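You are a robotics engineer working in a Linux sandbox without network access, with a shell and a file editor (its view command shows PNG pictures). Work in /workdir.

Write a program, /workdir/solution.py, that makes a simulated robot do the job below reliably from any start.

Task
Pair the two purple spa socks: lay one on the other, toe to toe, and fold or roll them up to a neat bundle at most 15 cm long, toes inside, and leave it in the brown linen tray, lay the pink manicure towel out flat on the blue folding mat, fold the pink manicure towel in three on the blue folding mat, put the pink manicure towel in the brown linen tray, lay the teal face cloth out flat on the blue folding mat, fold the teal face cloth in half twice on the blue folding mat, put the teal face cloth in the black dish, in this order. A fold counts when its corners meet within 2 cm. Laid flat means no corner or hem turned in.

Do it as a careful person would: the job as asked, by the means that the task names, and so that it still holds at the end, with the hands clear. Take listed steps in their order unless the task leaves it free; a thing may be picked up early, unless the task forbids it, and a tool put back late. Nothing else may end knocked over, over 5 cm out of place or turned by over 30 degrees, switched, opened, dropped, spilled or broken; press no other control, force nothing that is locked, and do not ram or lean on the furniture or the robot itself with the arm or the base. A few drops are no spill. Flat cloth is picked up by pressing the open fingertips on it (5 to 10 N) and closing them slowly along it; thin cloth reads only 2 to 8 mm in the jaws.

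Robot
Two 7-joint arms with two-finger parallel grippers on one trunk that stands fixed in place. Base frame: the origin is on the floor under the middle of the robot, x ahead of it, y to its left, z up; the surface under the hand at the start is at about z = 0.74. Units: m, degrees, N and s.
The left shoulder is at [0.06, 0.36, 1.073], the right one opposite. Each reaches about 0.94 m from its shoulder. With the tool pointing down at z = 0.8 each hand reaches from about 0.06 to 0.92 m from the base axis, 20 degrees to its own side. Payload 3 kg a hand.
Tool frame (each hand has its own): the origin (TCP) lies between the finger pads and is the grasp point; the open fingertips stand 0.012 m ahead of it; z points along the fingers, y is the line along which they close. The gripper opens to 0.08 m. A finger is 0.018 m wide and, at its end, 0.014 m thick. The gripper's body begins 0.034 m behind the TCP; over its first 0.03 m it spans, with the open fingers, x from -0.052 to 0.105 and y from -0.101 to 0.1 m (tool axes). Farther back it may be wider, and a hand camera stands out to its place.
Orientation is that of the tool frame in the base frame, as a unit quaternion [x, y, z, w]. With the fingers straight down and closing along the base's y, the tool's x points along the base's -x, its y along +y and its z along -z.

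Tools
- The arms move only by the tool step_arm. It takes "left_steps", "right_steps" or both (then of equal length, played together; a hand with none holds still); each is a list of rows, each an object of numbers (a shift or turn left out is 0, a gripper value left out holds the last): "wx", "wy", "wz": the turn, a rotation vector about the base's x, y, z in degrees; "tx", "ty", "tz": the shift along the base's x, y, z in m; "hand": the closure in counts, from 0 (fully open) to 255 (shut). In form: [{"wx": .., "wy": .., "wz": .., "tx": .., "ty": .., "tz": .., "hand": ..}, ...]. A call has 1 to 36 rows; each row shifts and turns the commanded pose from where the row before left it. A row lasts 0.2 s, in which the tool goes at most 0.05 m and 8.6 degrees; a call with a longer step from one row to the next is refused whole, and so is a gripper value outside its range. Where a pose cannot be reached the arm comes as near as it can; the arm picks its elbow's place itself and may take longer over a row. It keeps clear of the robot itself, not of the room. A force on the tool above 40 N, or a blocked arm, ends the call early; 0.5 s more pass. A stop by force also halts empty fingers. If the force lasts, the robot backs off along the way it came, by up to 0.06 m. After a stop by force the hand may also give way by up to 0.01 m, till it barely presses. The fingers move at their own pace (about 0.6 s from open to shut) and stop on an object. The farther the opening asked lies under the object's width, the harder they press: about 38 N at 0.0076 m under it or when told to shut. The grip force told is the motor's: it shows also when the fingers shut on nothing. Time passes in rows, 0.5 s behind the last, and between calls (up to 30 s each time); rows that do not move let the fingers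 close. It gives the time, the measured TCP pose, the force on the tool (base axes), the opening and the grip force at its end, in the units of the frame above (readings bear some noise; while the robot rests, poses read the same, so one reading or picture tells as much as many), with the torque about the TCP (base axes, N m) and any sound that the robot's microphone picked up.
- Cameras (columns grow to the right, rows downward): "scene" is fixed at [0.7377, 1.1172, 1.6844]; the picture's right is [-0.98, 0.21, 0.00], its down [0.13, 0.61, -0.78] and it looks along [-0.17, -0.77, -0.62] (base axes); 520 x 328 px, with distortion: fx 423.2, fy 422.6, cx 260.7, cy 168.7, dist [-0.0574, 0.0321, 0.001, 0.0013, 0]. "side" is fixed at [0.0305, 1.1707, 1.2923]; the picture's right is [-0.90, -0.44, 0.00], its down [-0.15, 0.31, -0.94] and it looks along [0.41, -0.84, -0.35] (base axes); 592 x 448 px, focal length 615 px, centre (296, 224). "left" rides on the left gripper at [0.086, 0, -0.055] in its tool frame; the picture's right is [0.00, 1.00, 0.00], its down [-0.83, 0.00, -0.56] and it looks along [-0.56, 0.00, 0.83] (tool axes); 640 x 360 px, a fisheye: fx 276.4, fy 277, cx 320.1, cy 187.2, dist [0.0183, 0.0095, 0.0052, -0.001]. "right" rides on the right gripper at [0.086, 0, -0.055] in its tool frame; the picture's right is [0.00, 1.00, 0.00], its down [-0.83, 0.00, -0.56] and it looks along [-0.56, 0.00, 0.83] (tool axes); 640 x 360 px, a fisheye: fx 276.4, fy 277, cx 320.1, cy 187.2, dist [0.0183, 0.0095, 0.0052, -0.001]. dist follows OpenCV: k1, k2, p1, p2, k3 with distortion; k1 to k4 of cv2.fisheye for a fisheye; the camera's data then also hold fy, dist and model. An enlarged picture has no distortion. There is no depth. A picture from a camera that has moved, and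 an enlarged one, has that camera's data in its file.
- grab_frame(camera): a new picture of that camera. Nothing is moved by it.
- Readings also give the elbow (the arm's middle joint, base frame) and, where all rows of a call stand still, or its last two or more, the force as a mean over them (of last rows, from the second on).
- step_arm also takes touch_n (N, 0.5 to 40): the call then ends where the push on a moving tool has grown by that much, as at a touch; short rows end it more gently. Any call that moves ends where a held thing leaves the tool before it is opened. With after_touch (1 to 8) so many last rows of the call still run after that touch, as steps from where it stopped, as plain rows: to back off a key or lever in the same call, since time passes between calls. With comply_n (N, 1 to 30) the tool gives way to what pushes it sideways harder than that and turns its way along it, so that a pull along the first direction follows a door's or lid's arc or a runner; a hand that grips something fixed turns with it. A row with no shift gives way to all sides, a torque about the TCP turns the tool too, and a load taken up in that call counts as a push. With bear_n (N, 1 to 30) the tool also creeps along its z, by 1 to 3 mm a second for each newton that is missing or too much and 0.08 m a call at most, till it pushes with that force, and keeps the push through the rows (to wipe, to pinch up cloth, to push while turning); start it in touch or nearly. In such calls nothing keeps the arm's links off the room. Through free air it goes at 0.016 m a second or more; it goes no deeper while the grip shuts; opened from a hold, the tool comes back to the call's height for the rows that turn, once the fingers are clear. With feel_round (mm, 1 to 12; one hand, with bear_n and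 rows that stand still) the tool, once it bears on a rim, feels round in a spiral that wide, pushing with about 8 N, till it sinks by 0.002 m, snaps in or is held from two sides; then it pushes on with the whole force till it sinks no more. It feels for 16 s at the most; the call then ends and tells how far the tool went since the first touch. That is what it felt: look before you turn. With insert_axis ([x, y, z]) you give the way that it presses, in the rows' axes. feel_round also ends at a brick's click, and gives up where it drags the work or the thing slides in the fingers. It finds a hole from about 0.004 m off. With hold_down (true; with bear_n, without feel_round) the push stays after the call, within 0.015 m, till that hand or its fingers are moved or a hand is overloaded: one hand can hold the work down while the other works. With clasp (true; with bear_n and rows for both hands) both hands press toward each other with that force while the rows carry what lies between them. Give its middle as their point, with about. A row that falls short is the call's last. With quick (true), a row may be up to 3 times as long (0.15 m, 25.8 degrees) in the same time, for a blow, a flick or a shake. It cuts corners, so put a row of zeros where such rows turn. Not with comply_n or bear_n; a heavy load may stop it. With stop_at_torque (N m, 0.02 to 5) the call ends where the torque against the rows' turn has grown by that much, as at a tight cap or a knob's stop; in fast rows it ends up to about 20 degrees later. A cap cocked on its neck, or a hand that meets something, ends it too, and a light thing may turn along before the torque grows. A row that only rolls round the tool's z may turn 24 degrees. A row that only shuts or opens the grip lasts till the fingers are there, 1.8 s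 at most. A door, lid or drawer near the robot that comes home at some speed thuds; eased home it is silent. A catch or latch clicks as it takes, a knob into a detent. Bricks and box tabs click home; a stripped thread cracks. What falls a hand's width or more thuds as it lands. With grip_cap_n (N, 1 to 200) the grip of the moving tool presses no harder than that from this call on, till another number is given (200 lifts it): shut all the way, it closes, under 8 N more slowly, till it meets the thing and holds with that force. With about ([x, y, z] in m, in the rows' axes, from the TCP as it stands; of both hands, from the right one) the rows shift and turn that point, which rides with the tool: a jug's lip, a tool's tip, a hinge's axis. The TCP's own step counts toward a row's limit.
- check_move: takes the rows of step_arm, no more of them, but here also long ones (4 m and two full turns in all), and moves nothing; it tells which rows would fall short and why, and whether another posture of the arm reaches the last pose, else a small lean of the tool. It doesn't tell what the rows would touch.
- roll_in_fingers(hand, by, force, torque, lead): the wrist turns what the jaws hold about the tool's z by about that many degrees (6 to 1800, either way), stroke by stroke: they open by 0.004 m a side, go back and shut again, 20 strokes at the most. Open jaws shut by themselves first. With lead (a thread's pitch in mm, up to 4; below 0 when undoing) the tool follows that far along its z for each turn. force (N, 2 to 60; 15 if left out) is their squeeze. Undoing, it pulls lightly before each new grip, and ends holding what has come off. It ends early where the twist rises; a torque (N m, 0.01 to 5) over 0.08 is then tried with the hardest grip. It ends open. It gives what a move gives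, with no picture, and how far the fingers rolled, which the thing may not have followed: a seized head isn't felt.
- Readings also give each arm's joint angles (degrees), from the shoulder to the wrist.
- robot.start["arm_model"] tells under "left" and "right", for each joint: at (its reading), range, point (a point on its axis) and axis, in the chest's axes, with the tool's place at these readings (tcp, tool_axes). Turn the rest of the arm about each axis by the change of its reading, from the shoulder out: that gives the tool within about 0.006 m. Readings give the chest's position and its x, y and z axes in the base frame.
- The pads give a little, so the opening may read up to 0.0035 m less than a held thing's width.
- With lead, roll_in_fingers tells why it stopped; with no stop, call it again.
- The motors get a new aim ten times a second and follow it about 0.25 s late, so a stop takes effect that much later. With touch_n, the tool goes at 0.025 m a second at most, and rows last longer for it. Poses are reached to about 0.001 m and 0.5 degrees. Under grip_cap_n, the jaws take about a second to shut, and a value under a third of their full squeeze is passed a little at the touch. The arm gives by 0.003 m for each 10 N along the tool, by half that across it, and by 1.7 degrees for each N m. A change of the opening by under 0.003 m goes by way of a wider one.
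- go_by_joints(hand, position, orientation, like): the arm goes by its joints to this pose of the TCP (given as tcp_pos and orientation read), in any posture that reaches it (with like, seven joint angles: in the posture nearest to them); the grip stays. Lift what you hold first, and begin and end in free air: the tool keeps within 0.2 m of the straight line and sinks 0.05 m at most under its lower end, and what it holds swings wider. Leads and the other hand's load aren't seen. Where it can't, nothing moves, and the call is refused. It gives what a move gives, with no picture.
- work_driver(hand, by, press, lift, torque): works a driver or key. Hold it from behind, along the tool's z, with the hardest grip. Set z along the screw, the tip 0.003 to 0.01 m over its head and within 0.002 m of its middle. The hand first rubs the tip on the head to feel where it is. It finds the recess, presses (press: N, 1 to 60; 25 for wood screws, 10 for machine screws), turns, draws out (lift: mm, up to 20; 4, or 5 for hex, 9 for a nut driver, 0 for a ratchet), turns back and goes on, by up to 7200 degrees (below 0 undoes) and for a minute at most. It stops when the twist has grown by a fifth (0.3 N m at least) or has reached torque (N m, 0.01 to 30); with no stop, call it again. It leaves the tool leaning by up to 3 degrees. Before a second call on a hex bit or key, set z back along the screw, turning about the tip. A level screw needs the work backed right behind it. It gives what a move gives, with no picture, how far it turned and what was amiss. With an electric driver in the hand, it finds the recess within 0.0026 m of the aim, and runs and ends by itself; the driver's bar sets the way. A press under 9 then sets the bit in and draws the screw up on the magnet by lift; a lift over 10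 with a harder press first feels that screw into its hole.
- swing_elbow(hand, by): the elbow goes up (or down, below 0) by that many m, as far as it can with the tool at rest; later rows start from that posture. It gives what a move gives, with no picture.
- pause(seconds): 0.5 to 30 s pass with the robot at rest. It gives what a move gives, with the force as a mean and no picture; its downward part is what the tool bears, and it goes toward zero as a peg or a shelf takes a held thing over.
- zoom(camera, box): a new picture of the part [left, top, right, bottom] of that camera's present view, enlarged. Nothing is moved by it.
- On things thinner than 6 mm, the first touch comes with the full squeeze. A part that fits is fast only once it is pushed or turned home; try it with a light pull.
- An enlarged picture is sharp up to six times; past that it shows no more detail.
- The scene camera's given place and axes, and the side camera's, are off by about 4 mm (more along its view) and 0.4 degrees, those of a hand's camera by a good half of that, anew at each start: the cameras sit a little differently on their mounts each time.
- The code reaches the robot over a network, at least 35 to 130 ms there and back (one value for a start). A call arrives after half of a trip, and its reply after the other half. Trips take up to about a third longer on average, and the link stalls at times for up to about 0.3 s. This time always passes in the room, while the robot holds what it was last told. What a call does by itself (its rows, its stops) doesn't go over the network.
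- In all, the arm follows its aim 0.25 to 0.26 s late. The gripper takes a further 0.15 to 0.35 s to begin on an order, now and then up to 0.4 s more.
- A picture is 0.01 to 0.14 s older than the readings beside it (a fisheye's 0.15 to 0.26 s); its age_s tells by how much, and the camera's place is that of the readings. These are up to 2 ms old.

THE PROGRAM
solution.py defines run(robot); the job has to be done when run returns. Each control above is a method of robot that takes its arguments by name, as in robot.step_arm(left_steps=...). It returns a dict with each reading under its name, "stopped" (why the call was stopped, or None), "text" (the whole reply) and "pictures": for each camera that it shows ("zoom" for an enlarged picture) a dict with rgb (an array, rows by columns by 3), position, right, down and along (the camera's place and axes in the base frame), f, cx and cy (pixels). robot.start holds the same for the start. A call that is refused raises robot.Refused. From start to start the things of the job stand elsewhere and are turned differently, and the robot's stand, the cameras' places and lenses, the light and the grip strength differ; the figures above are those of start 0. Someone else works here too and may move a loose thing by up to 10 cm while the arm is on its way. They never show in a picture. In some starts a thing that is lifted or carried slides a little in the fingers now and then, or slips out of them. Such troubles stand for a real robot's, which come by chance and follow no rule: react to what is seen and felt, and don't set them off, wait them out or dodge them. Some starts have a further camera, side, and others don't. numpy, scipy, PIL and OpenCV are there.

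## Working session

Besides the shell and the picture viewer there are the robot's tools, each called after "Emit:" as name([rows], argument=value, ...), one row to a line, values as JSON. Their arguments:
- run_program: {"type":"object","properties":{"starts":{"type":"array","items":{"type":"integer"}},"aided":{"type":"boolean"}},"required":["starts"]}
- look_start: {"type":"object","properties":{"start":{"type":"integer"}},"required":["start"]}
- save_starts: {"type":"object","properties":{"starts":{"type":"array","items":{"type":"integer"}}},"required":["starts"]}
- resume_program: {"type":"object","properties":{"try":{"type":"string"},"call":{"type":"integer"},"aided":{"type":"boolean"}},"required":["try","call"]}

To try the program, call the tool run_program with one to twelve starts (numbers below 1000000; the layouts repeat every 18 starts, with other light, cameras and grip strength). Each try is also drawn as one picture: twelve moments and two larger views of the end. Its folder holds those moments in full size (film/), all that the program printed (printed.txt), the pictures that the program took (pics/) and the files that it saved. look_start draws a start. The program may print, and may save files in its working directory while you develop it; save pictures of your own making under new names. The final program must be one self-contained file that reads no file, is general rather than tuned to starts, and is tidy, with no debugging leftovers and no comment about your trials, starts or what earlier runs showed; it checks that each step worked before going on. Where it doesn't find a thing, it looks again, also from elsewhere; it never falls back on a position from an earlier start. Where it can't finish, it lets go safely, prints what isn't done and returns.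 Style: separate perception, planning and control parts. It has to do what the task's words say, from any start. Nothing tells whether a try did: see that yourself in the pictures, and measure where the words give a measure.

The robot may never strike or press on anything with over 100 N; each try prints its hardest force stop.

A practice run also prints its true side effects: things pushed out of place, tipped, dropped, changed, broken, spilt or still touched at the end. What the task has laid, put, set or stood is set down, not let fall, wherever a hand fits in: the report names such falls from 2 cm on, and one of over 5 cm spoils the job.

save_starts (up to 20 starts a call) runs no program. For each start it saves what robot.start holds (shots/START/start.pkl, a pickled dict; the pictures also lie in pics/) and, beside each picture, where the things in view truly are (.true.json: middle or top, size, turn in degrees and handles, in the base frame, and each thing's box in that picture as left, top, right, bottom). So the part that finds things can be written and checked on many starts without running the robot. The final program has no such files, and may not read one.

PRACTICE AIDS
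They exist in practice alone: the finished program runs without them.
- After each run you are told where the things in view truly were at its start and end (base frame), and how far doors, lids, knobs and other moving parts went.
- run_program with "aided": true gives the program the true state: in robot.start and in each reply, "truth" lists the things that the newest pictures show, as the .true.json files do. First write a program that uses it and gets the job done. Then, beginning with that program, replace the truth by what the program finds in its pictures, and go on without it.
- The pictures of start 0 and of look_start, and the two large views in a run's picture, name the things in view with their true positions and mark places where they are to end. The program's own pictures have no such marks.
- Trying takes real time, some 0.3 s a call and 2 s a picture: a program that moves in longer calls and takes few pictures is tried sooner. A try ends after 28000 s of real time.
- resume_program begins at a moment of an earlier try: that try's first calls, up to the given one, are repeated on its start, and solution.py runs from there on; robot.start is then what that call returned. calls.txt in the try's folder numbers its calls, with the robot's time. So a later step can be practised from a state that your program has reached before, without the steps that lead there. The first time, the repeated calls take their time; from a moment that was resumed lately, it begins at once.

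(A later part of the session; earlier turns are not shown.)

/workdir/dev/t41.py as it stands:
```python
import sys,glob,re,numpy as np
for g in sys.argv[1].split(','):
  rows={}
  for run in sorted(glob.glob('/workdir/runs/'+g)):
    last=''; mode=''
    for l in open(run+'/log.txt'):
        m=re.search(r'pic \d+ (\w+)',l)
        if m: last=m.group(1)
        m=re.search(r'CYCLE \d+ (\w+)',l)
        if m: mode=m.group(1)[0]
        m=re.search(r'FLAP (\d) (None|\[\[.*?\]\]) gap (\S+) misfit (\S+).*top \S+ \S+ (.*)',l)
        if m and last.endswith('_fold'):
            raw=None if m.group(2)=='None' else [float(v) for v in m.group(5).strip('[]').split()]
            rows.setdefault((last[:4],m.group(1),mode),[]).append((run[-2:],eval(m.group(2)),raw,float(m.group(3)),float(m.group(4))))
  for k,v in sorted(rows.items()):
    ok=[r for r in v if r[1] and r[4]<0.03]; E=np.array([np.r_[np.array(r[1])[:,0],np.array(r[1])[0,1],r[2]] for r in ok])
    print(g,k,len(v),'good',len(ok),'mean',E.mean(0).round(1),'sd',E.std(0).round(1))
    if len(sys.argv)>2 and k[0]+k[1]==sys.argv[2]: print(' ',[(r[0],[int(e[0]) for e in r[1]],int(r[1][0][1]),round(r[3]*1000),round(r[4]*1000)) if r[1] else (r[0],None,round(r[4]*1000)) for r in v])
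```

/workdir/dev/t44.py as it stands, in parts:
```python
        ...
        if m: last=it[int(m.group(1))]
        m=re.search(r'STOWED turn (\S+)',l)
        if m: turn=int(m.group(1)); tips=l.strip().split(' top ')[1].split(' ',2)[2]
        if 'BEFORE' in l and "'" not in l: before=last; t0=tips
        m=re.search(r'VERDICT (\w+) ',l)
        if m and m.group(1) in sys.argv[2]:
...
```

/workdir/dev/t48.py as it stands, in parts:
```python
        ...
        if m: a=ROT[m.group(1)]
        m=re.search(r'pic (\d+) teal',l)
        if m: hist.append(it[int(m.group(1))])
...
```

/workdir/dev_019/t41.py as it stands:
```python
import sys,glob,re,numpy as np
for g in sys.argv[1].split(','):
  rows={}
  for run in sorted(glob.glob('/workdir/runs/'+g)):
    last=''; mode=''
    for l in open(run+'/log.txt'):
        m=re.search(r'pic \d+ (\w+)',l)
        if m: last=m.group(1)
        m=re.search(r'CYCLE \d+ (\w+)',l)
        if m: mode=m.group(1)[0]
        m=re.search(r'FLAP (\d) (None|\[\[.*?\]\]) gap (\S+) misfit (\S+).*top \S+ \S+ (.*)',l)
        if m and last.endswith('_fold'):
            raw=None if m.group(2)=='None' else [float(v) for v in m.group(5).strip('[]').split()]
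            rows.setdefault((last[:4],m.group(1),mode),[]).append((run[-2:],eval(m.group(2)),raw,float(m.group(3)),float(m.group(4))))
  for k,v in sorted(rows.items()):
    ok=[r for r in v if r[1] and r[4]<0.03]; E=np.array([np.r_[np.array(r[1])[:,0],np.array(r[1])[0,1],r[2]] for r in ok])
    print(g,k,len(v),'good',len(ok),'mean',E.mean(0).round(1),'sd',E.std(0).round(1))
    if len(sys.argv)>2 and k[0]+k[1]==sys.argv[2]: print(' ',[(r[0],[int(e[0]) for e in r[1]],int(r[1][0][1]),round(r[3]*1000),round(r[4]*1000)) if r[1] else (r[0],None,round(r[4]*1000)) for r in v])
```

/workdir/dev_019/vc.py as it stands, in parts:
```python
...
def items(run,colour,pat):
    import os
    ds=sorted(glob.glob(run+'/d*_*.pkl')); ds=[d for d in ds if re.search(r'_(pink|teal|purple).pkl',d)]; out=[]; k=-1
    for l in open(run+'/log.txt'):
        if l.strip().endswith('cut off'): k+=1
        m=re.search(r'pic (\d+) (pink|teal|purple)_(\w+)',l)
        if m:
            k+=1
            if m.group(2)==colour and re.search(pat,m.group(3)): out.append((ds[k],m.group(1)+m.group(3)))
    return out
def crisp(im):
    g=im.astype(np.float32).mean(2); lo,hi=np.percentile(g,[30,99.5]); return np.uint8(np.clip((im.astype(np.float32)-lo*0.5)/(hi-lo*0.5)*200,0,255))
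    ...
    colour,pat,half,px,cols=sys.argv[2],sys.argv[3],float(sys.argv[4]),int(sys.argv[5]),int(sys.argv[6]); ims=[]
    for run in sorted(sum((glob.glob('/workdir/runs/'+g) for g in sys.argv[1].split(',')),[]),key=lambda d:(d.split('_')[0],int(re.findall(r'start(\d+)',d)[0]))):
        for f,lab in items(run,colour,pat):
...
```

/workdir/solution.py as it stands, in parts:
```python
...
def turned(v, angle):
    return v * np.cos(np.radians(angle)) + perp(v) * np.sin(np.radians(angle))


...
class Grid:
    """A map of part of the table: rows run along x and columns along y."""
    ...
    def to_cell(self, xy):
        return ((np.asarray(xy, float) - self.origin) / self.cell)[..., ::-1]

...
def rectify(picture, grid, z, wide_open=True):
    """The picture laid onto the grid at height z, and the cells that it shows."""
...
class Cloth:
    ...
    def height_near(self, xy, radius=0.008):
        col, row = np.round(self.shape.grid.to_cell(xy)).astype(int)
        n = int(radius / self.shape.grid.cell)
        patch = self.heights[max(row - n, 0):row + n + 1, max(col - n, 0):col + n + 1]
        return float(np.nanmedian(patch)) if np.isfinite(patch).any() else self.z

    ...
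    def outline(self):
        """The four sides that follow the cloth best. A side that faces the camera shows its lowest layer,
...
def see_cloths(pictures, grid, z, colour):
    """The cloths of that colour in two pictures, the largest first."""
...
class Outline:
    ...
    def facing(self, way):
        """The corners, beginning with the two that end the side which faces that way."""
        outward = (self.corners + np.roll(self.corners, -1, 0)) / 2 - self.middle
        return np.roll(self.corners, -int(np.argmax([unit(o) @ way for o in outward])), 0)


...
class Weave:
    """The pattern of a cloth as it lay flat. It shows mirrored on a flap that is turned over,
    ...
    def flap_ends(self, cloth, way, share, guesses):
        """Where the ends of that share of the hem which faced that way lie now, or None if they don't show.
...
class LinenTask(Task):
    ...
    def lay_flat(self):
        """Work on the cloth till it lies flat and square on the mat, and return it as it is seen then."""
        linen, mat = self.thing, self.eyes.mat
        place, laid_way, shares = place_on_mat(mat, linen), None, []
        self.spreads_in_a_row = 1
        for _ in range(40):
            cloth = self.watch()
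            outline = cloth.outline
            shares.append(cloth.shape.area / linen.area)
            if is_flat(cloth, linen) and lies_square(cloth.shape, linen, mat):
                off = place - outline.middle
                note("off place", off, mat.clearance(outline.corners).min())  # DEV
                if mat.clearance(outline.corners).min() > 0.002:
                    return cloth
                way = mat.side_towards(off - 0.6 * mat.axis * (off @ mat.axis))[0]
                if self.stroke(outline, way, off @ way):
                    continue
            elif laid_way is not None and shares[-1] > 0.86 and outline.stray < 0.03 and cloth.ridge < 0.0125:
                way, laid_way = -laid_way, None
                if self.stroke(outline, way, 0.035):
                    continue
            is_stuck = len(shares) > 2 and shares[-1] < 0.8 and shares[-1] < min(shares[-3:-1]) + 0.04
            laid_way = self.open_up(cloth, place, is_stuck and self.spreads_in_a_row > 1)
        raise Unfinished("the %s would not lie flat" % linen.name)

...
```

View /workdir/v/a.png

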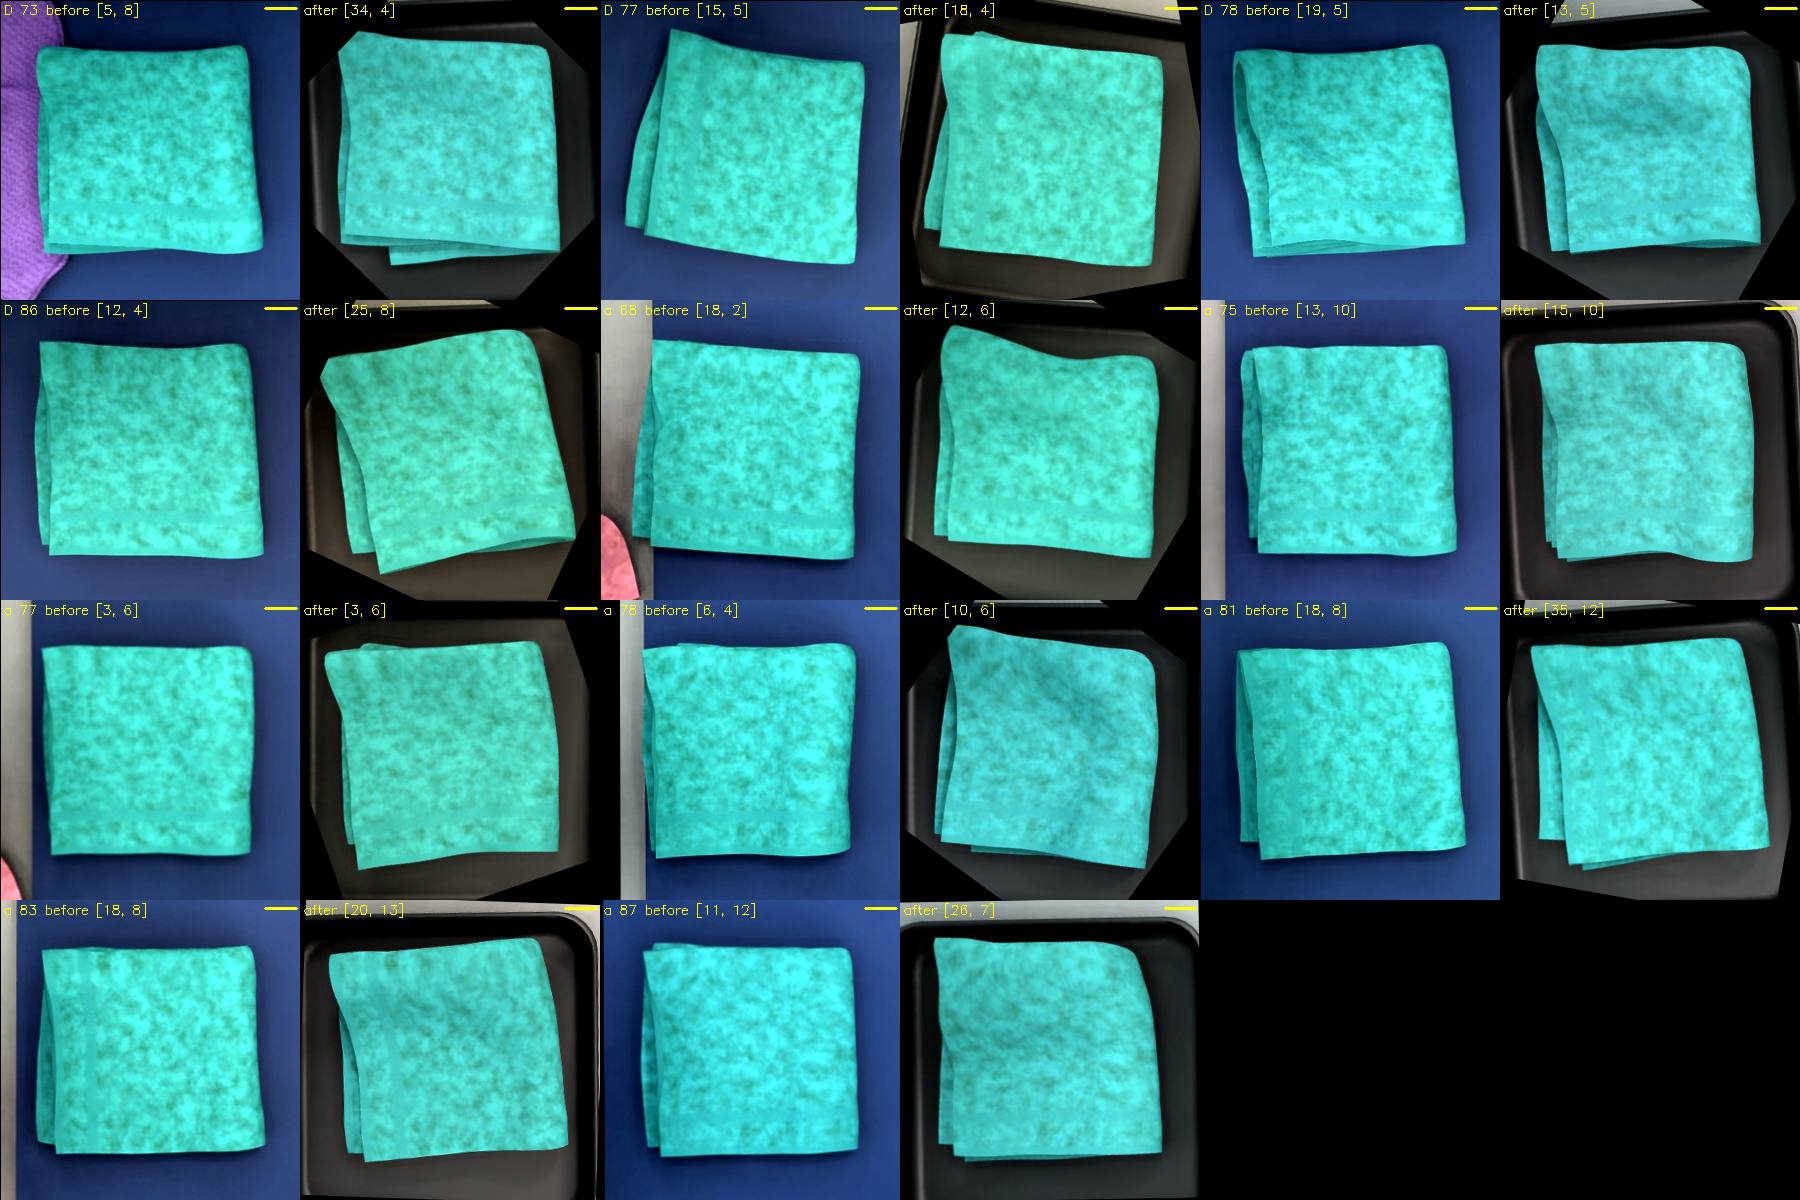

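```bash
cd /workdir/dev; cat > t49.py <<'E'
# the open corner in the dish: both views laid on the floor's height, overlaid
import sys,glob,pickle,re,numpy as np,cv2
sys.path.insert(0,'/workdir'); import solution as S
from solution import *
from vc import items,crisp
S.note=lambda *a:None
def load(f,colour):
    p,m,h,z=pickle.load(open(f,'rb')); c=S.see_cloths(p,S.Grid(m,np.array(h),0.001),z,colour)[0]; c.p=p; return c
px=300; half=0.05; ims=[]; ROT={'A':90,'a':90,'B':90,'C':0,'D':180}
for run in sorted(sum((glob.glob('/workdir/runs/'+g) for g in sys.argv[1].split(',')),[])):
    it={int(re.match(r'\d+',l).group()):f for f,l in items(run,'teal','.')}; s=run.split('start')[1]; flat=None; last=None
    for l in open(run+'/log.txt'):
        m=re.search(r'pic (\d+) teal',l)
        if m: last=it[int(m.group(1))]
        if 'off place' in l: flat=last
        m=re.search(r'STOWED turn (\S+)',l)
        if m: turn=int(m.group(1)); tips=l.strip().split(' top ')[1].split(' ',2)[2]
        m=re.search(r'VERDICT (\w+) ',l)
        if m and m.group(1) in sys.argv[2]:
            k=m.group(1); c=load(last,'teal'); w=turned(Y,ROT[k]); C=c.outline.facing(turned(w,turn)); e=Weave(load(flat,'teal')).flap_ends(c,w,0.5,C[[3,2]])
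            g=S.Grid(C[3]*0.85+C.mean(0)*0.15,half,2*half/px); print(k,s,'eye off',(c.eye[:2]-C[3]).round(3),'h',round(c.eye[2]-.747,3),'top',round(c.height_near(C[3]*.7+C.mean(0)*.3),4),tips)
            for p in c.p:
                im=crisp(S.rectify(p,g,0.7485)[0]).copy()
                if e is not None: cv2.circle(im,tuple(int(v) for v in g.to_cell(e[0])),3,(255,0,0),-1); cv2.circle(im,tuple(int(v) for v in g.to_cell(e[0])),int(.02/g.cell),(255,0,0),1)
                cv2.putText(im,k+s+' '+tips,(3,14),0,0.45,(255,255,0),1); ims.append(im)
C=6; ims+=[ims[0]*0]*(-len(ims)%C); cv2.imwrite('/workdir/v/a.png',np.vstack([np.hstack(ims[i:i+C]) for i in range(0,len(ims),C)])[...,::-1])
E
python3 t49.py '020_start*' aD
```

```text
a 68 eye off [-0.116 -0.076] h 0.274 top 0.769 [12, 6]
D 73 eye off [-0.093 -0.088] h 0.273 top 0.7684 [34, 4]
a 75 eye off [-0.14  -0.058] h 0.274 top 0.7684 [15, 10]
D 77 eye off [-0.151 -0.037] h 0.272 top 0.7687 [18, 4]
a 77 eye off [-0.138 -0.044] h 0.272 top 0.769 [3, 6]
a 78 eye off [-0.112 -0.076] h 0.278 top 0.7675 [10, 6]
D 78 eye off [-0.113 -0.071] h 0.277 top 0.7688 [13, 5]
a 81 eye off [-0.093 -0.071] h 0.274 top 0.7671 [35, 12]
a 83 eye off [-0.094 -0.056] h 0.273 top 0.7677 [20, 13]
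D 86 eye off [-0.1  -0.08] h 0.274 top 0.7682 [25, 8]
a 87 eye off [-0.188 -0.049] h 0.279 top 0.7687 [26, 7]
```

View /workdir/v/a.png

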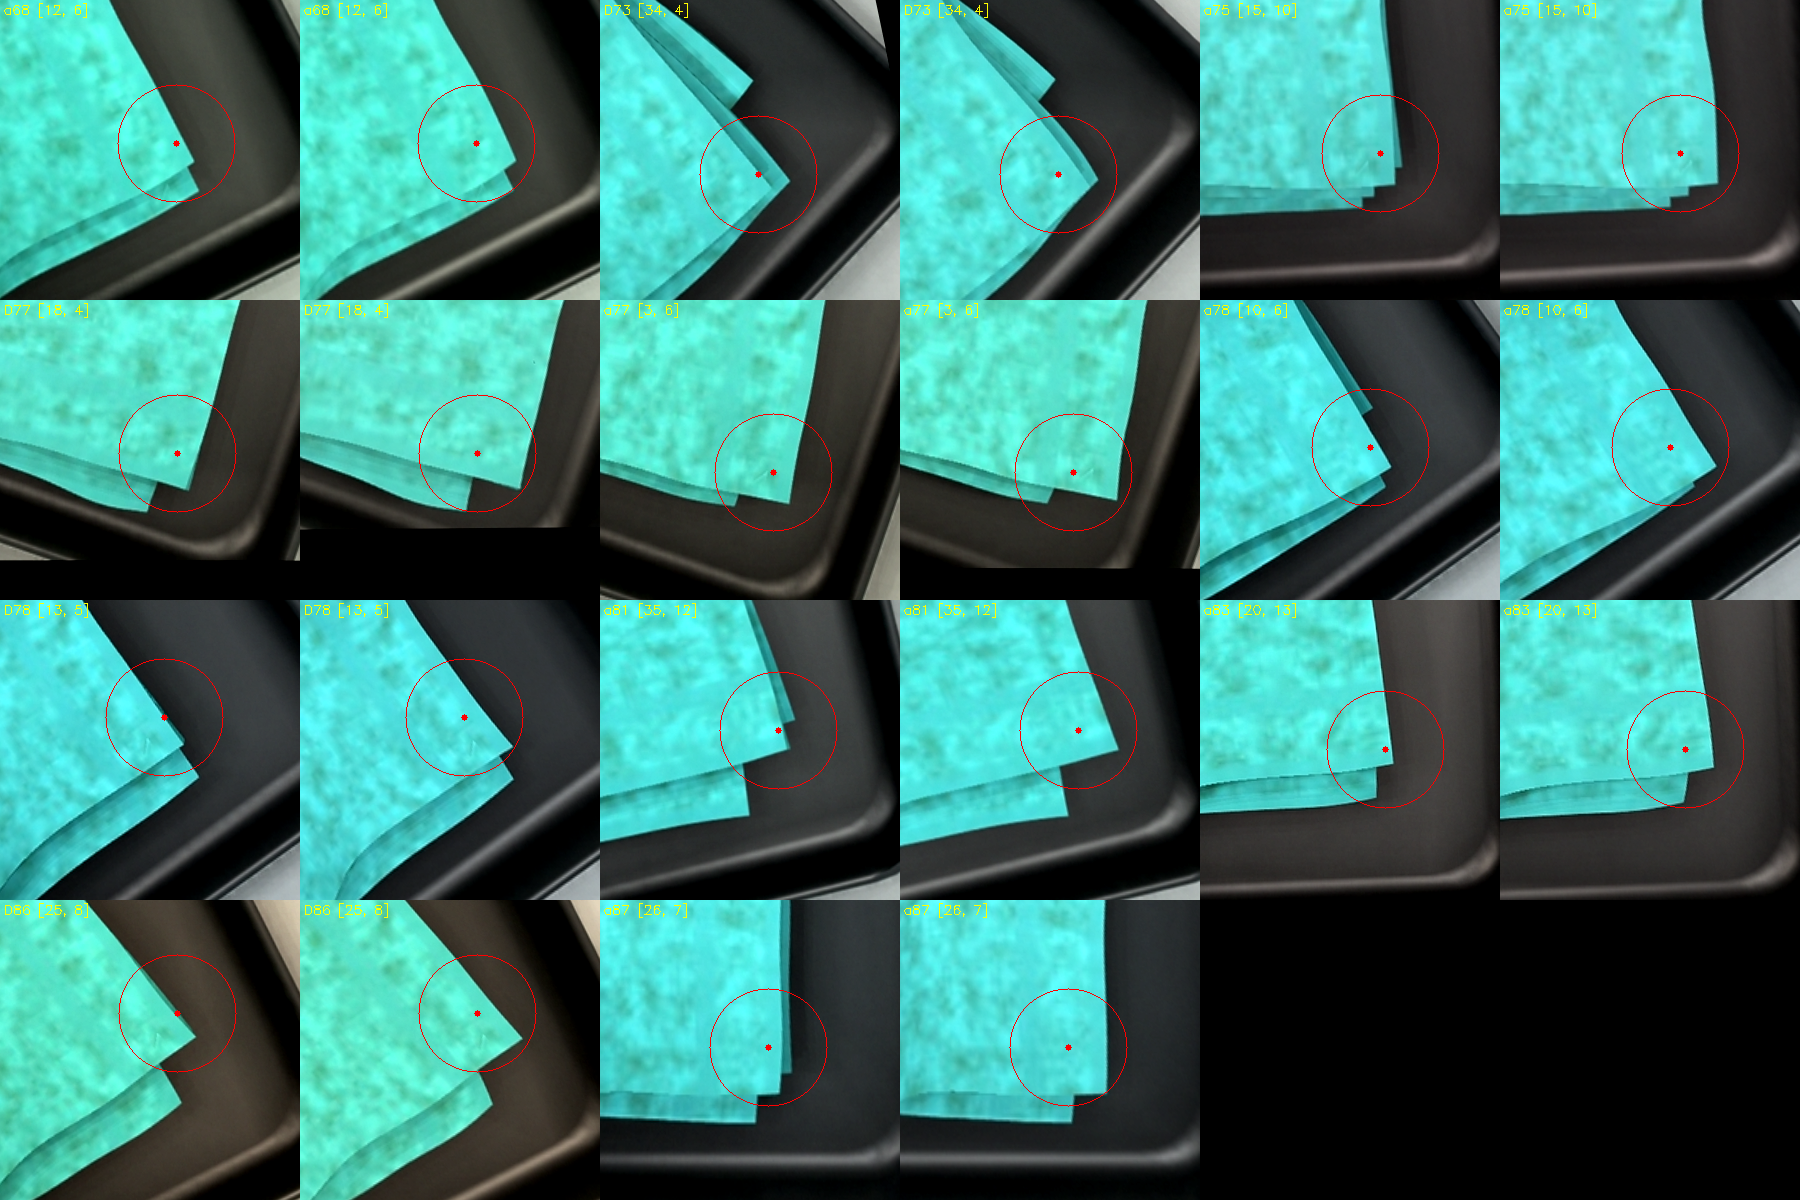

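```bash
cd /workdir; grep -E "lay out|socks |stopped|no option|out of reach|lag|pinch" runs/020_start72/log.txt | cut -c1-150 | sed -n 17,66p; grep -E "lay out|socks |stopped|no option|out of reach|lag|pinch" runs/020_start80/log.txt | cut -c1-150 | sed -n 14,32p; cat dev/mock2.py | head -70
```

```text
[261|2215s] lay out True [ 0.3949 -0.3354] [-0.4231  0.9061] [0.4815 0.12  ] [0. 1.] -25.02953770510016
[272|2270s] pinch {'right': (0.7805, 0.0028, 42.2, 0.1)}
[291|2346s] socks [(0.021, 0.7492), (0.0107, 0.768)] 0
[291|2346s] lay out True [ 0.455  -0.1845] [-0.9303  0.3668] [0.4015 0.33  ] [-1. -0.] 21.520418038434602
[306|2401s] pinch {'left': (0.7646, 0.0072, 5.5, 2.5)}
[328|2475s] socks [(0.0209, 0.7494), (0.017, 0.7514)] 0
[328|2475s] lay out True [0.5305 0.275 ] [ 0.9566 -0.2915] [0.4015 0.48  ] [-1. -0.] -163.05116631028247
[341|2507s] pinch {'left': (0.7562, 0.0036, 42.1, 4.0)}
[364|2587s] socks [(0.0227, 0.7475), (0.0209, 0.7524)] 1
[364|2587s] lay out False [ 0.518  -0.0626] [ 0.5157 -0.8568] [0.6452 0.3989] [0.9752 0.2215] 93.04492353761947
[376|2615s] pinch {'left': (0.7573, 0.0029, 28.3, 6.6)}
[397|2709s] socks [(0.047, 0.7476)] 0
[406|2742s] pinch {'left': (0.7542, 0.004, 25.7, 5.1)}
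[424|2824s] socks [(0.0377, 0.7508)] 0
[434|2864s] pinch {'left': (0.7551, 0.0047, 11.8, 5.8)}
[448|2933s] socks [(0.0332, 0.7514)] 0
[448|2933s] lay out False [0.3613 0.4909] [-0.9998 -0.0221] [0.3715 0.15  ] [-1. -0.] -1.2665791249645557
[460|2961s] stopped: stopped in row 3 (left hand): the force on the tool passed its limit at 40 N (the readings are from after the stop); the commande
[461|2970s] pinch {'left': (0.7541, 0.0051, 33.7, 3.5)}
[483|3050s] socks [(0.0251, 0.7504), (0.0167, 0.7507)] 1
[483|3050s] lay out False [0.4816 0.5558] [-0.3607  0.9327] [0.5441 0.3543] [0.9333 0.3591] -70.73395297626391
[497|3102s] pinch {'left': (0.756, 0.0082, 5.8, 7.2)}
[517|3196s] socks [(0.0247, 0.7495), (0.0169, 0.753)] 1
[517|3196s] lay out False [0.5814 0.3967] [0.6347 0.7728] [0.5441 0.3543] [0.9333 0.3591] -10.191435443401316
[527|3228s] pinch {'left': (0.7556, 0.0052, 41.6, 6.3)}
[546|3320s] socks [(0.0247, 0.7484), (0.0206, 0.7459)] 1
[546|3320s] lay out False [0.5762 0.3964] [0.5678 0.8232] [0.5441 0.3543] [0.9333 0.3591] -14.990821145843816
[556|3359s] pinch {'left': (0.7552, 0.0034, 32.9, 7.5)}
[576|3438s] socks [(0.0247, 0.7503), (0.0191, 0.7475)] 1
[576|3438s] lay out False [0.5864 0.4002] [0.6822 0.7311] [0.5441 0.3543] [0.9333 0.3591] -6.571525575765775
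[586|3471s] pinch {'left': (0.7543, 0.003, 37.8, 7.2)}
[605|3540s] socks [(0.0247, 0.7485), (0.019, 0.7458)] 1
[605|3540s] lay out False [0.5748 0.3868] [0.6645 0.7473] [0.5441 0.3543] [0.9333 0.3591] -7.945958040391521
[613|3568s] pinch {'left': (0.7544, 0.0039, 40.7, 5.4)}
[632|3643s] socks [(0.0247, 0.7493), (0.0181, 0.7506)] 1
[632|3643s] lay out False [0.5776 0.39  ] [0.765  0.6441] [0.5441 0.3543] [0.9333 0.3591] 0.3164626387031611
[643|3677s] pinch {'left': (0.755, 0.0037, 41.4, 7.9)}
[662|3751s] socks [(0.0247, 0.7484), (0.0181, 0.7493)] 1
[662|3751s] lay out False [0.5916 0.3854] [0.8424 0.5389] [0.5441 0.3543] [0.9333 0.3591] 7.805507438323724
[672|3780s] pinch {'left': (0.7553, 0.0039, 31.7, 7.5)}
[695|3845s] socks [(0.0247, 0.7496), (0.0191, 0.7496)] 1
[695|3845s] lay out False [0.5796 0.3913] [0.7408 0.6718] [0.5441 0.3543] [0.9333 0.3591] -1.7918082432388194
[705|3868s] pinch {'left': (0.7543, 0.0036, 42.2, 5.8)}
[724|3932s] socks [(0.0247, 0.7505), (0.0183, 0.7526)] 1
[724|3932s] lay out False [0.5952 0.3856] [0.8766 0.4813] [0.5441 0.3543] [0.9333 0.3591] 11.640838815498427
[736|3961s] pinch {'left': (0.7554, 0.0049, 29.7, 6.7)}
[751|4023s] SOCKS failed the socks could not be laid on one another
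[756|4031s] out of reach {'left': (array([  0.7672,  -0.0877,   0.7667, -82.7757,  25.    ,   0.476 ]), 0.7110923683164254)}
[775|4070s] pinch {'left': (0.7613, 0.0088, 10.9, 7.1)}
[809|4150s] pinch {'left': (0.7606, 0.0064, 32.6, 7.2), 'right': (0.7595, 0.0083, 5.3, 5.2)}
[261|2327s] socks [(0.0095, 0.7848)] 0
[261|2327s] lay out True [0.2748 0.3938] [-0.9265  0.3764] [0.349  0.5295] [-1. -0.] 22.109858485395883
[276|2410s] pinch {'left': (0.7894, 0.0, 3.8, 0.4)}
[287|2444s] socks [(0.0099, 0.7789)] 0
[287|2444s] lay out True [0.2735 0.397 ] [-0.9215  0.3884] [0.349  0.5295] [-1. -0.] 22.85650262871435
[301|2521s] pinch {'left': (0.7806, 0.0042, 28.0, 1.5)}
[326|2658s] socks [(0.0192, 0.7593)] 0
[326|2658s] lay out True [0.5158 0.442 ] [ 0.6588 -0.7523] [0.319  0.1995] [-1. -0.] -131.2093097337967
[339|2721s] pinch {'left': (0.7574, 0.0076, 10.2, 3.4)}
[360|2873s] socks [(0.0266, 0.7574)] 1
[370|2913s] pinch {'left': (0.7606, 0.0083, 4.8, 8.7)}
[391|3030s] pinch {'left': (0.7623, 0.0086, 8.3, 5.6)}
[415|3161s] pinch {'left': (0.7621, 0.0174, 30.8, 6.7)}
[440|3346s] pinch {'left': (0.7576, 0.017, 31.8, 6.5)}
[463|3529s] pinch {'left': (0.759, 0.0167, 35.1, 7.7)}
[487|3714s] pinch {'left': (0.7639, 0.0149, 34.9, 4.7)}
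[511|3893s] pinch {'left': (0.7583, 0.015, 31.6, 6.9)}
[534|4039s] pinch {'left': (0.759, 0.0134, 34.9, 8.4)}
[550|4128s] socks [(0.0109, 0.7806)] 0
"""Planar renderer: exercises Eyes for real on an orthophoto of a start."""
import sys,os,pickle,glob,numpy as np,shutil,cv2
from scipy.spatial.transform import Rotation as R
src=open('/workdir/dev/mock.py').read().split("n=int(sys.argv[1])")[0]; exec(src)
n=int(sys.argv[1]); d='/tmp/mock_start%d'%n; shutil.rmtree(d,ignore_errors=True); os.makedirs(d); os.chdir(d)
sys.path.insert(0,'/workdir'); import solution as S
SV=pickle.load(open('/workdir/runs/009_start%d/d001_survey.pkl'%n,'rb'))
G=S.Grid((0.63,0),np.array([0.5,0.9]),0.0015); O=np.full(G.shape+(3,),150,np.uint8); best=np.full(G.shape,9.)
for p in SV:
    rgb,seen=S.rectify(p,G,0.75); dd=np.linalg.norm(G.points(0.75)-p['position'],axis=2); m=seen&(dd<best); O[m]=rgb[m]; best[m]=dd[m]
class F2(Fake):
    def cam(s,h):
        r=R.from_quat(s.s[h+'_orientation']); a=r.apply(S.CAMERA_AXES_IN_TOOL)
        return dict(s.start['pictures'][h],position=np.array(s.s[h+'_tcp_pos'])+r.apply(S.CAMERA_IN_TOOL),right=a[0],down=a[1],along=a[2])
    def rays(s,c,u,v):
        x,y=(u-c['cx'])/c['f'],(v-c['cy'])/c.get('fy',c['f'])
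        if c.get('model')=='fisheye':
            t=np.hypot(x,y)+1e-9; th=t/(1+0.02*t*t); x,y,z=x/t*np.sin(th),y/t*np.sin(th),np.cos(th)
        else: z=1+0*x
        return x[...,None]*c['right']+y[...,None]*c['down']+z[...,None]*c['along']
    def render(s,c,H,W):
        v,u=np.indices((H,W)).astype(float); r=s.rays(c,u,v); k=(0.745-c['position'][2])/np.minimum(r[...,2],-1e-3)
        q=G.to_cell(c['position'][:2]+r[...,:2]*k[...,None]).astype(np.float32)
        return dict(c,rgb=cv2.remap(O,q[...,0],q[...,1],cv2.INTER_LINEAR,borderValue=(150,150,150)))
    def grab_frame(s,camera):
        return {'pictures':{camera:s.render(s.cam(camera),360,640) if camera in S.HANDS else s.start['pictures'][camera]}}
    def zoom(s,camera,box):
        assert box[2]>box[0] and box[3]>box[1],box
        if camera not in S.HANDS: return Fake.zoom(s,camera,box)
        c=s.cam(camera); u,v=np.meshgrid(np.linspace(box[0],box[2],5),np.linspace(box[1],box[3],5)); r=s.rays(c,u,v); x,y=r@c['right']/(r@c['along']),r@c['down']/(r@c['along'])
        f=640/max(np.ptp(x),np.ptp(y)); z=dict(position=c['position'],along=c['along'],right=c['right'],down=c['down'],f=f,cx=320-f*(x.max()+x.min())/2,cy=320-f*(y.max()+y.min())/2)
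        return {'pictures':{'zoom':s.render(z,640,640)}}
_st=Fake.step_arm
def st(s,**k):
    if s.s['clock']>float(sys.argv[2]): raise RuntimeError('mock end')
    return _st(s,**k)
F2.step_arm=st; S.Arms.elbow_lean=lambda *a:0; S._D['T']=[np.zeros((4,3))]
r=F2(n)
try:
    if len(sys.argv)>3:
        arms=S.Arms(r); eyes=S.Eyes(r,arms); eyes.find_mat()
        for t in (S.TRAY,S.DISH):
            sh=eyes.locate(t); print(t.name,sh.centre,sh.length,sh.width); print(S.Task(arms,eyes,S.SOCKS).container_shift('right',t,sh))
    else: S.run(r)
except RuntimeError: pass
print(open('log.txt').read()); print('calls',r.calls)
```

```bash
cd /workdir/dev; python3 t41.py '020_start*,019_start*' teal1 | cut -c1-420
```

```text
020_start* ('pink', '0', '') 1 good 1 mean [-3. -7. -2. -3. -7.] sd [0. 0. 0. 0. 0.]
020_start* ('pink', '1', '') 1 good 1 mean [5. 2. 2. 5. 2.] sd [0. 0. 0. 0. 0.]
020_start* ('teal', '0', 'A') 6 good 6 mean [ 1.3 -4.3  1.2  0.8 -6.5] sd [6.7 5.8 2.  7.8 7.7]
020_start* ('teal', '0', 'B') 5 good 5 mean [-4.4 -7.8 -0.2 -6.2 -9.6] sd [2.6 4.5 1.8 3.9 5.5]
020_start* ('teal', '0', 'C') 2 good 2 mean [ 1.5  0.  -1.5  2.  -0.5] sd [4.5 5.  4.5 5.  5.5]
020_start* ('teal', '0', 'D') 4 good 4 mean [ 0.8 -4.2 -0.2  0.8 -3.8] sd [3.5 1.8 1.1 4.1 1.5]
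020_start* ('teal', '0', 'a') 7 good 7 mean [-2.9 -4.1  0.7 -3.9 -5.4] sd [2.2 3.1 2.1 3.  4.2]
020_start* ('teal', '1', 'A') 6 good 6 mean [-3.8  7.5 -0.2 -0.7  7.7] sd [4.6 2.9 3.6 2.5 2.7]
  [('68', [-3, 5], -5, 11, 8), ('73', [1, 12], -1, 14, 8), ('75', [-2, 3], -2, 9, 4), ('81', [1, 7], 6, 11, 8), ('83', [-10, 9], 3, 16, 10), ('86', [-10, 9], -2, 16, 5)]
020_start* ('teal', '1', 'B') 5 good 5 mean [-7.6 -3.6 -3.6 -6.4 -1.2] sd [ 5.2 11.1  3.3  5.1 10.5]
  [('75', [-14, -2], -5, 21, 13), ('78', [-2, -16], -9, 20, 10), ('81', [-10, -1], -2, 16, 6), ('86', [-1, 15], -3, 18, 10), ('87', [-11, -14], 1, 17, 11)]
020_start* ('teal', '1', 'C') 2 good 2 mean [-3.   1.5  2.5 -3.   1.5] sd [2.  5.5 4.5 2.  5.5]
  [('68', [-5, -4], -2, 11, 8), ('83', [-1, 7], 7, 12, 6)]
020_start* ('teal', '1', 'D') 4 good 4 mean [ -6.5  -2.    0.8 -10.8  -1.8] sd [ 8.1 10.9  6.4 12.2 10.5]
  [('73', [5, 8], 5, 13, 4), ('77', [-17, -18], -6, 24, 12), ('78', [-10, -6], 9, 19, 6), ('86', [-4, 8], -5, 11, 7)]
020_start* ('teal', '1', 'a') 7 good 7 mean [-4.7  1.3 -3.  -3.1  1.3] sd [5.1 4.2 3.2 4.3 4. ]
  [('68', [-11, 1], -5, 18, 5), ('75', [-3, -7], 3, 10, 11), ('77', [-5, 0], -6, 13, 6), ('78', [4, 7], -6, 12, 6), ('81', [0, 3], -1, 7, 9), ('83', [-10, 5], -1, 16, 7), ('87', [-8, 0], -5, 15, 7)]
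019_start* ('pink', '0', '') 16 good 13 mean [-1.1 -5.5  0.9 -1.1 -5.5] sd [5.7 7.6 2.6 5.7 7.6]
019_start* ('pink', '1', '') 12 good 12 mean [-7.3 -3.7 -3.2 -7.8 -4.1] sd [5.1 3.8 3.1 5.2 4.7]
019_start* ('teal', '0', '') 27 good 26 mean [-0.6 -4.   1.2 -1.3 -4.2] sd [4.9 4.5 3.4 5.5 4.5]
019_start* ('teal', '1', '') 26 good 26 mean [2.1 7.  3.5 2.8 7.1] sd [5.7 6.7 4.2 4.3 6.8]
  [('72', [1, -1], 2, 9, 7), ('72', [-3, 4], 5, 12, 6), ('72', [6, 2], 2, 13, 8), ('73', [4, 10], 2, 17, 6), ('77', [12, 17], 2, 24, 11), ('77', [4, 21], 2, 28, 13), ('77', [6, 9], 3, 16, 4), ('77', [-8, 17], -5, 25, 12), ('77', [7, 16], -1, 23, 8), ('80', [1, 0], 9, 13, 4), ('81', [6, 13], -1, 20, 6), ('81', [3, 5], 2, 12, 7), ('81', [1, 4], 1, 11, 7), ('83', [7, -1], 12, 19, 6), ('83', [-8, 4], 6, 16, 11), ('85', [
```

```bash
cd /workdir/dev && mkdir -p ../dev_020 && cp p*.py devlib.py r17.py ../dev_020/ ; ls; wc -l p*.py; cat p0_head.py
```

```text
base0.py
build.sh
cam.py
devlib.py
e1.py
e10.py
e2.py
e3.py
e4.py
e5.py
e6.py
e7.py
e8.py
e9.py
elook.py
lib.py
mock.py
mock2.py
mont.py
mont2.py
old_p1.py
old_p2.py
old_p3.py
old_p4.py
p0_head.py
p1_perception.py
p2_planning.py
p3_control.py
p4_job.py
r0.py
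r12.py
r13.py
r14.py
r15.py
r16.py
r17.py
r7.py
r8.py
r9.py
rows.py
t1.py
t10.py
t11.py
t12.py
t13.py
t14.py
t15.py
t16.py
t17.py
t18.py
t19.py
t2.py
t20.py
t21.py
t22.py
t23.py
t24.py
t25.py
t26.py
t27.py
t28.py
t29.py
t3.py
t30.py
t31.py
t32.py
t33.py
t34.py
t35.py
t36.py
t37.py
t38.py
t39.py
t4.py
t40.py
t41.py
t42.py
t43.py
t44.py
t45.py
t46.py
t47.py
t48.py
t49.py
t5.py
t6.py
t7.py
t8.py
t9.py
ticket
vc.py
vflat.py
vg.py
    74 p0_head.py
   619 p1_perception.py
   505 p2_planning.py
   363 p3_control.py
   478 p4_job.py
  2039 total
"""Pairs and bundles two socks, and flattens, folds and stows a towel and a face cloth.

The file has four parts: perception (pictures to shapes on the table), planning (shapes to
grips and paths), control (grips and paths to robot calls) and the job that ties them together.
Lengths are in metres and angles in degrees, in the base frame.
"""
from contextlib import suppress
from dataclasses import dataclass, replace
from functools import cached_property
from itertools import combinations

import cv2
import numpy as np
from scipy.spatial.transform import Rotation

cv2.setNumThreads(1)

HANDS = ("left", "right")
SIDE = {"left": 1.0, "right": -1.0}
OTHER = {"left": "right", "right": "left"}
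SHOULDER = {"left": np.array([0.06, 0.36, 1.073]), "right": np.array([0.06, -0.36, 1.073])}
X, Y = np.array([1.0, 0.0]), np.array([0.0, 1.0])
TABLE_Z = 0.74
MAT_Z = 0.743
FINGERTIP = 0.012           # how far the fingertips stand ahead of the TCP
FINGER_THICKNESS = 0.014
FULL_OPENING = 0.08
CAMERA_IN_TOOL = np.array([0.086, 0.0, -0.055])
CAMERA_AXES_IN_TOOL = np.array([[0.0, 1.0, 0.0], [-0.8274, 0.0, -0.5617], [-0.5617, 0.0, 0.8274]])


def unit(v):
    v = np.asarray(v, float)
    return v / (np.linalg.norm(v) + 1e-12)


def dist(a, b):
    return float(np.linalg.norm(np.asarray(a, float) - np.asarray(b, float)))


def scatter(points):
    """The greatest distance between two of these points."""
    points = np.asarray(points)
    return float(np.linalg.norm(points[:, None] - points[None], axis=2).max())


def heading(v):
    return float(np.degrees(np.arctan2(v[1], v[0])))


def direction(angle):
    return np.array([np.cos(np.radians(angle)), np.sin(np.radians(angle))])


def perp(v):
    return np.array([-v[1], v[0]])


def turned(v, angle):
    return v * np.cos(np.radians(angle)) + perp(v) * np.sin(np.radians(angle))


def cross(a, b):
    return a[..., 0] * b[..., 1] - a[..., 1] * b[..., 0]


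def wrap(angle, middle=0.0, period=360.0):
    return (angle - middle + period / 2) % period - period / 2 + middle


def at(xy, z):
    return np.array([xy[0], xy[1], z], float)
```

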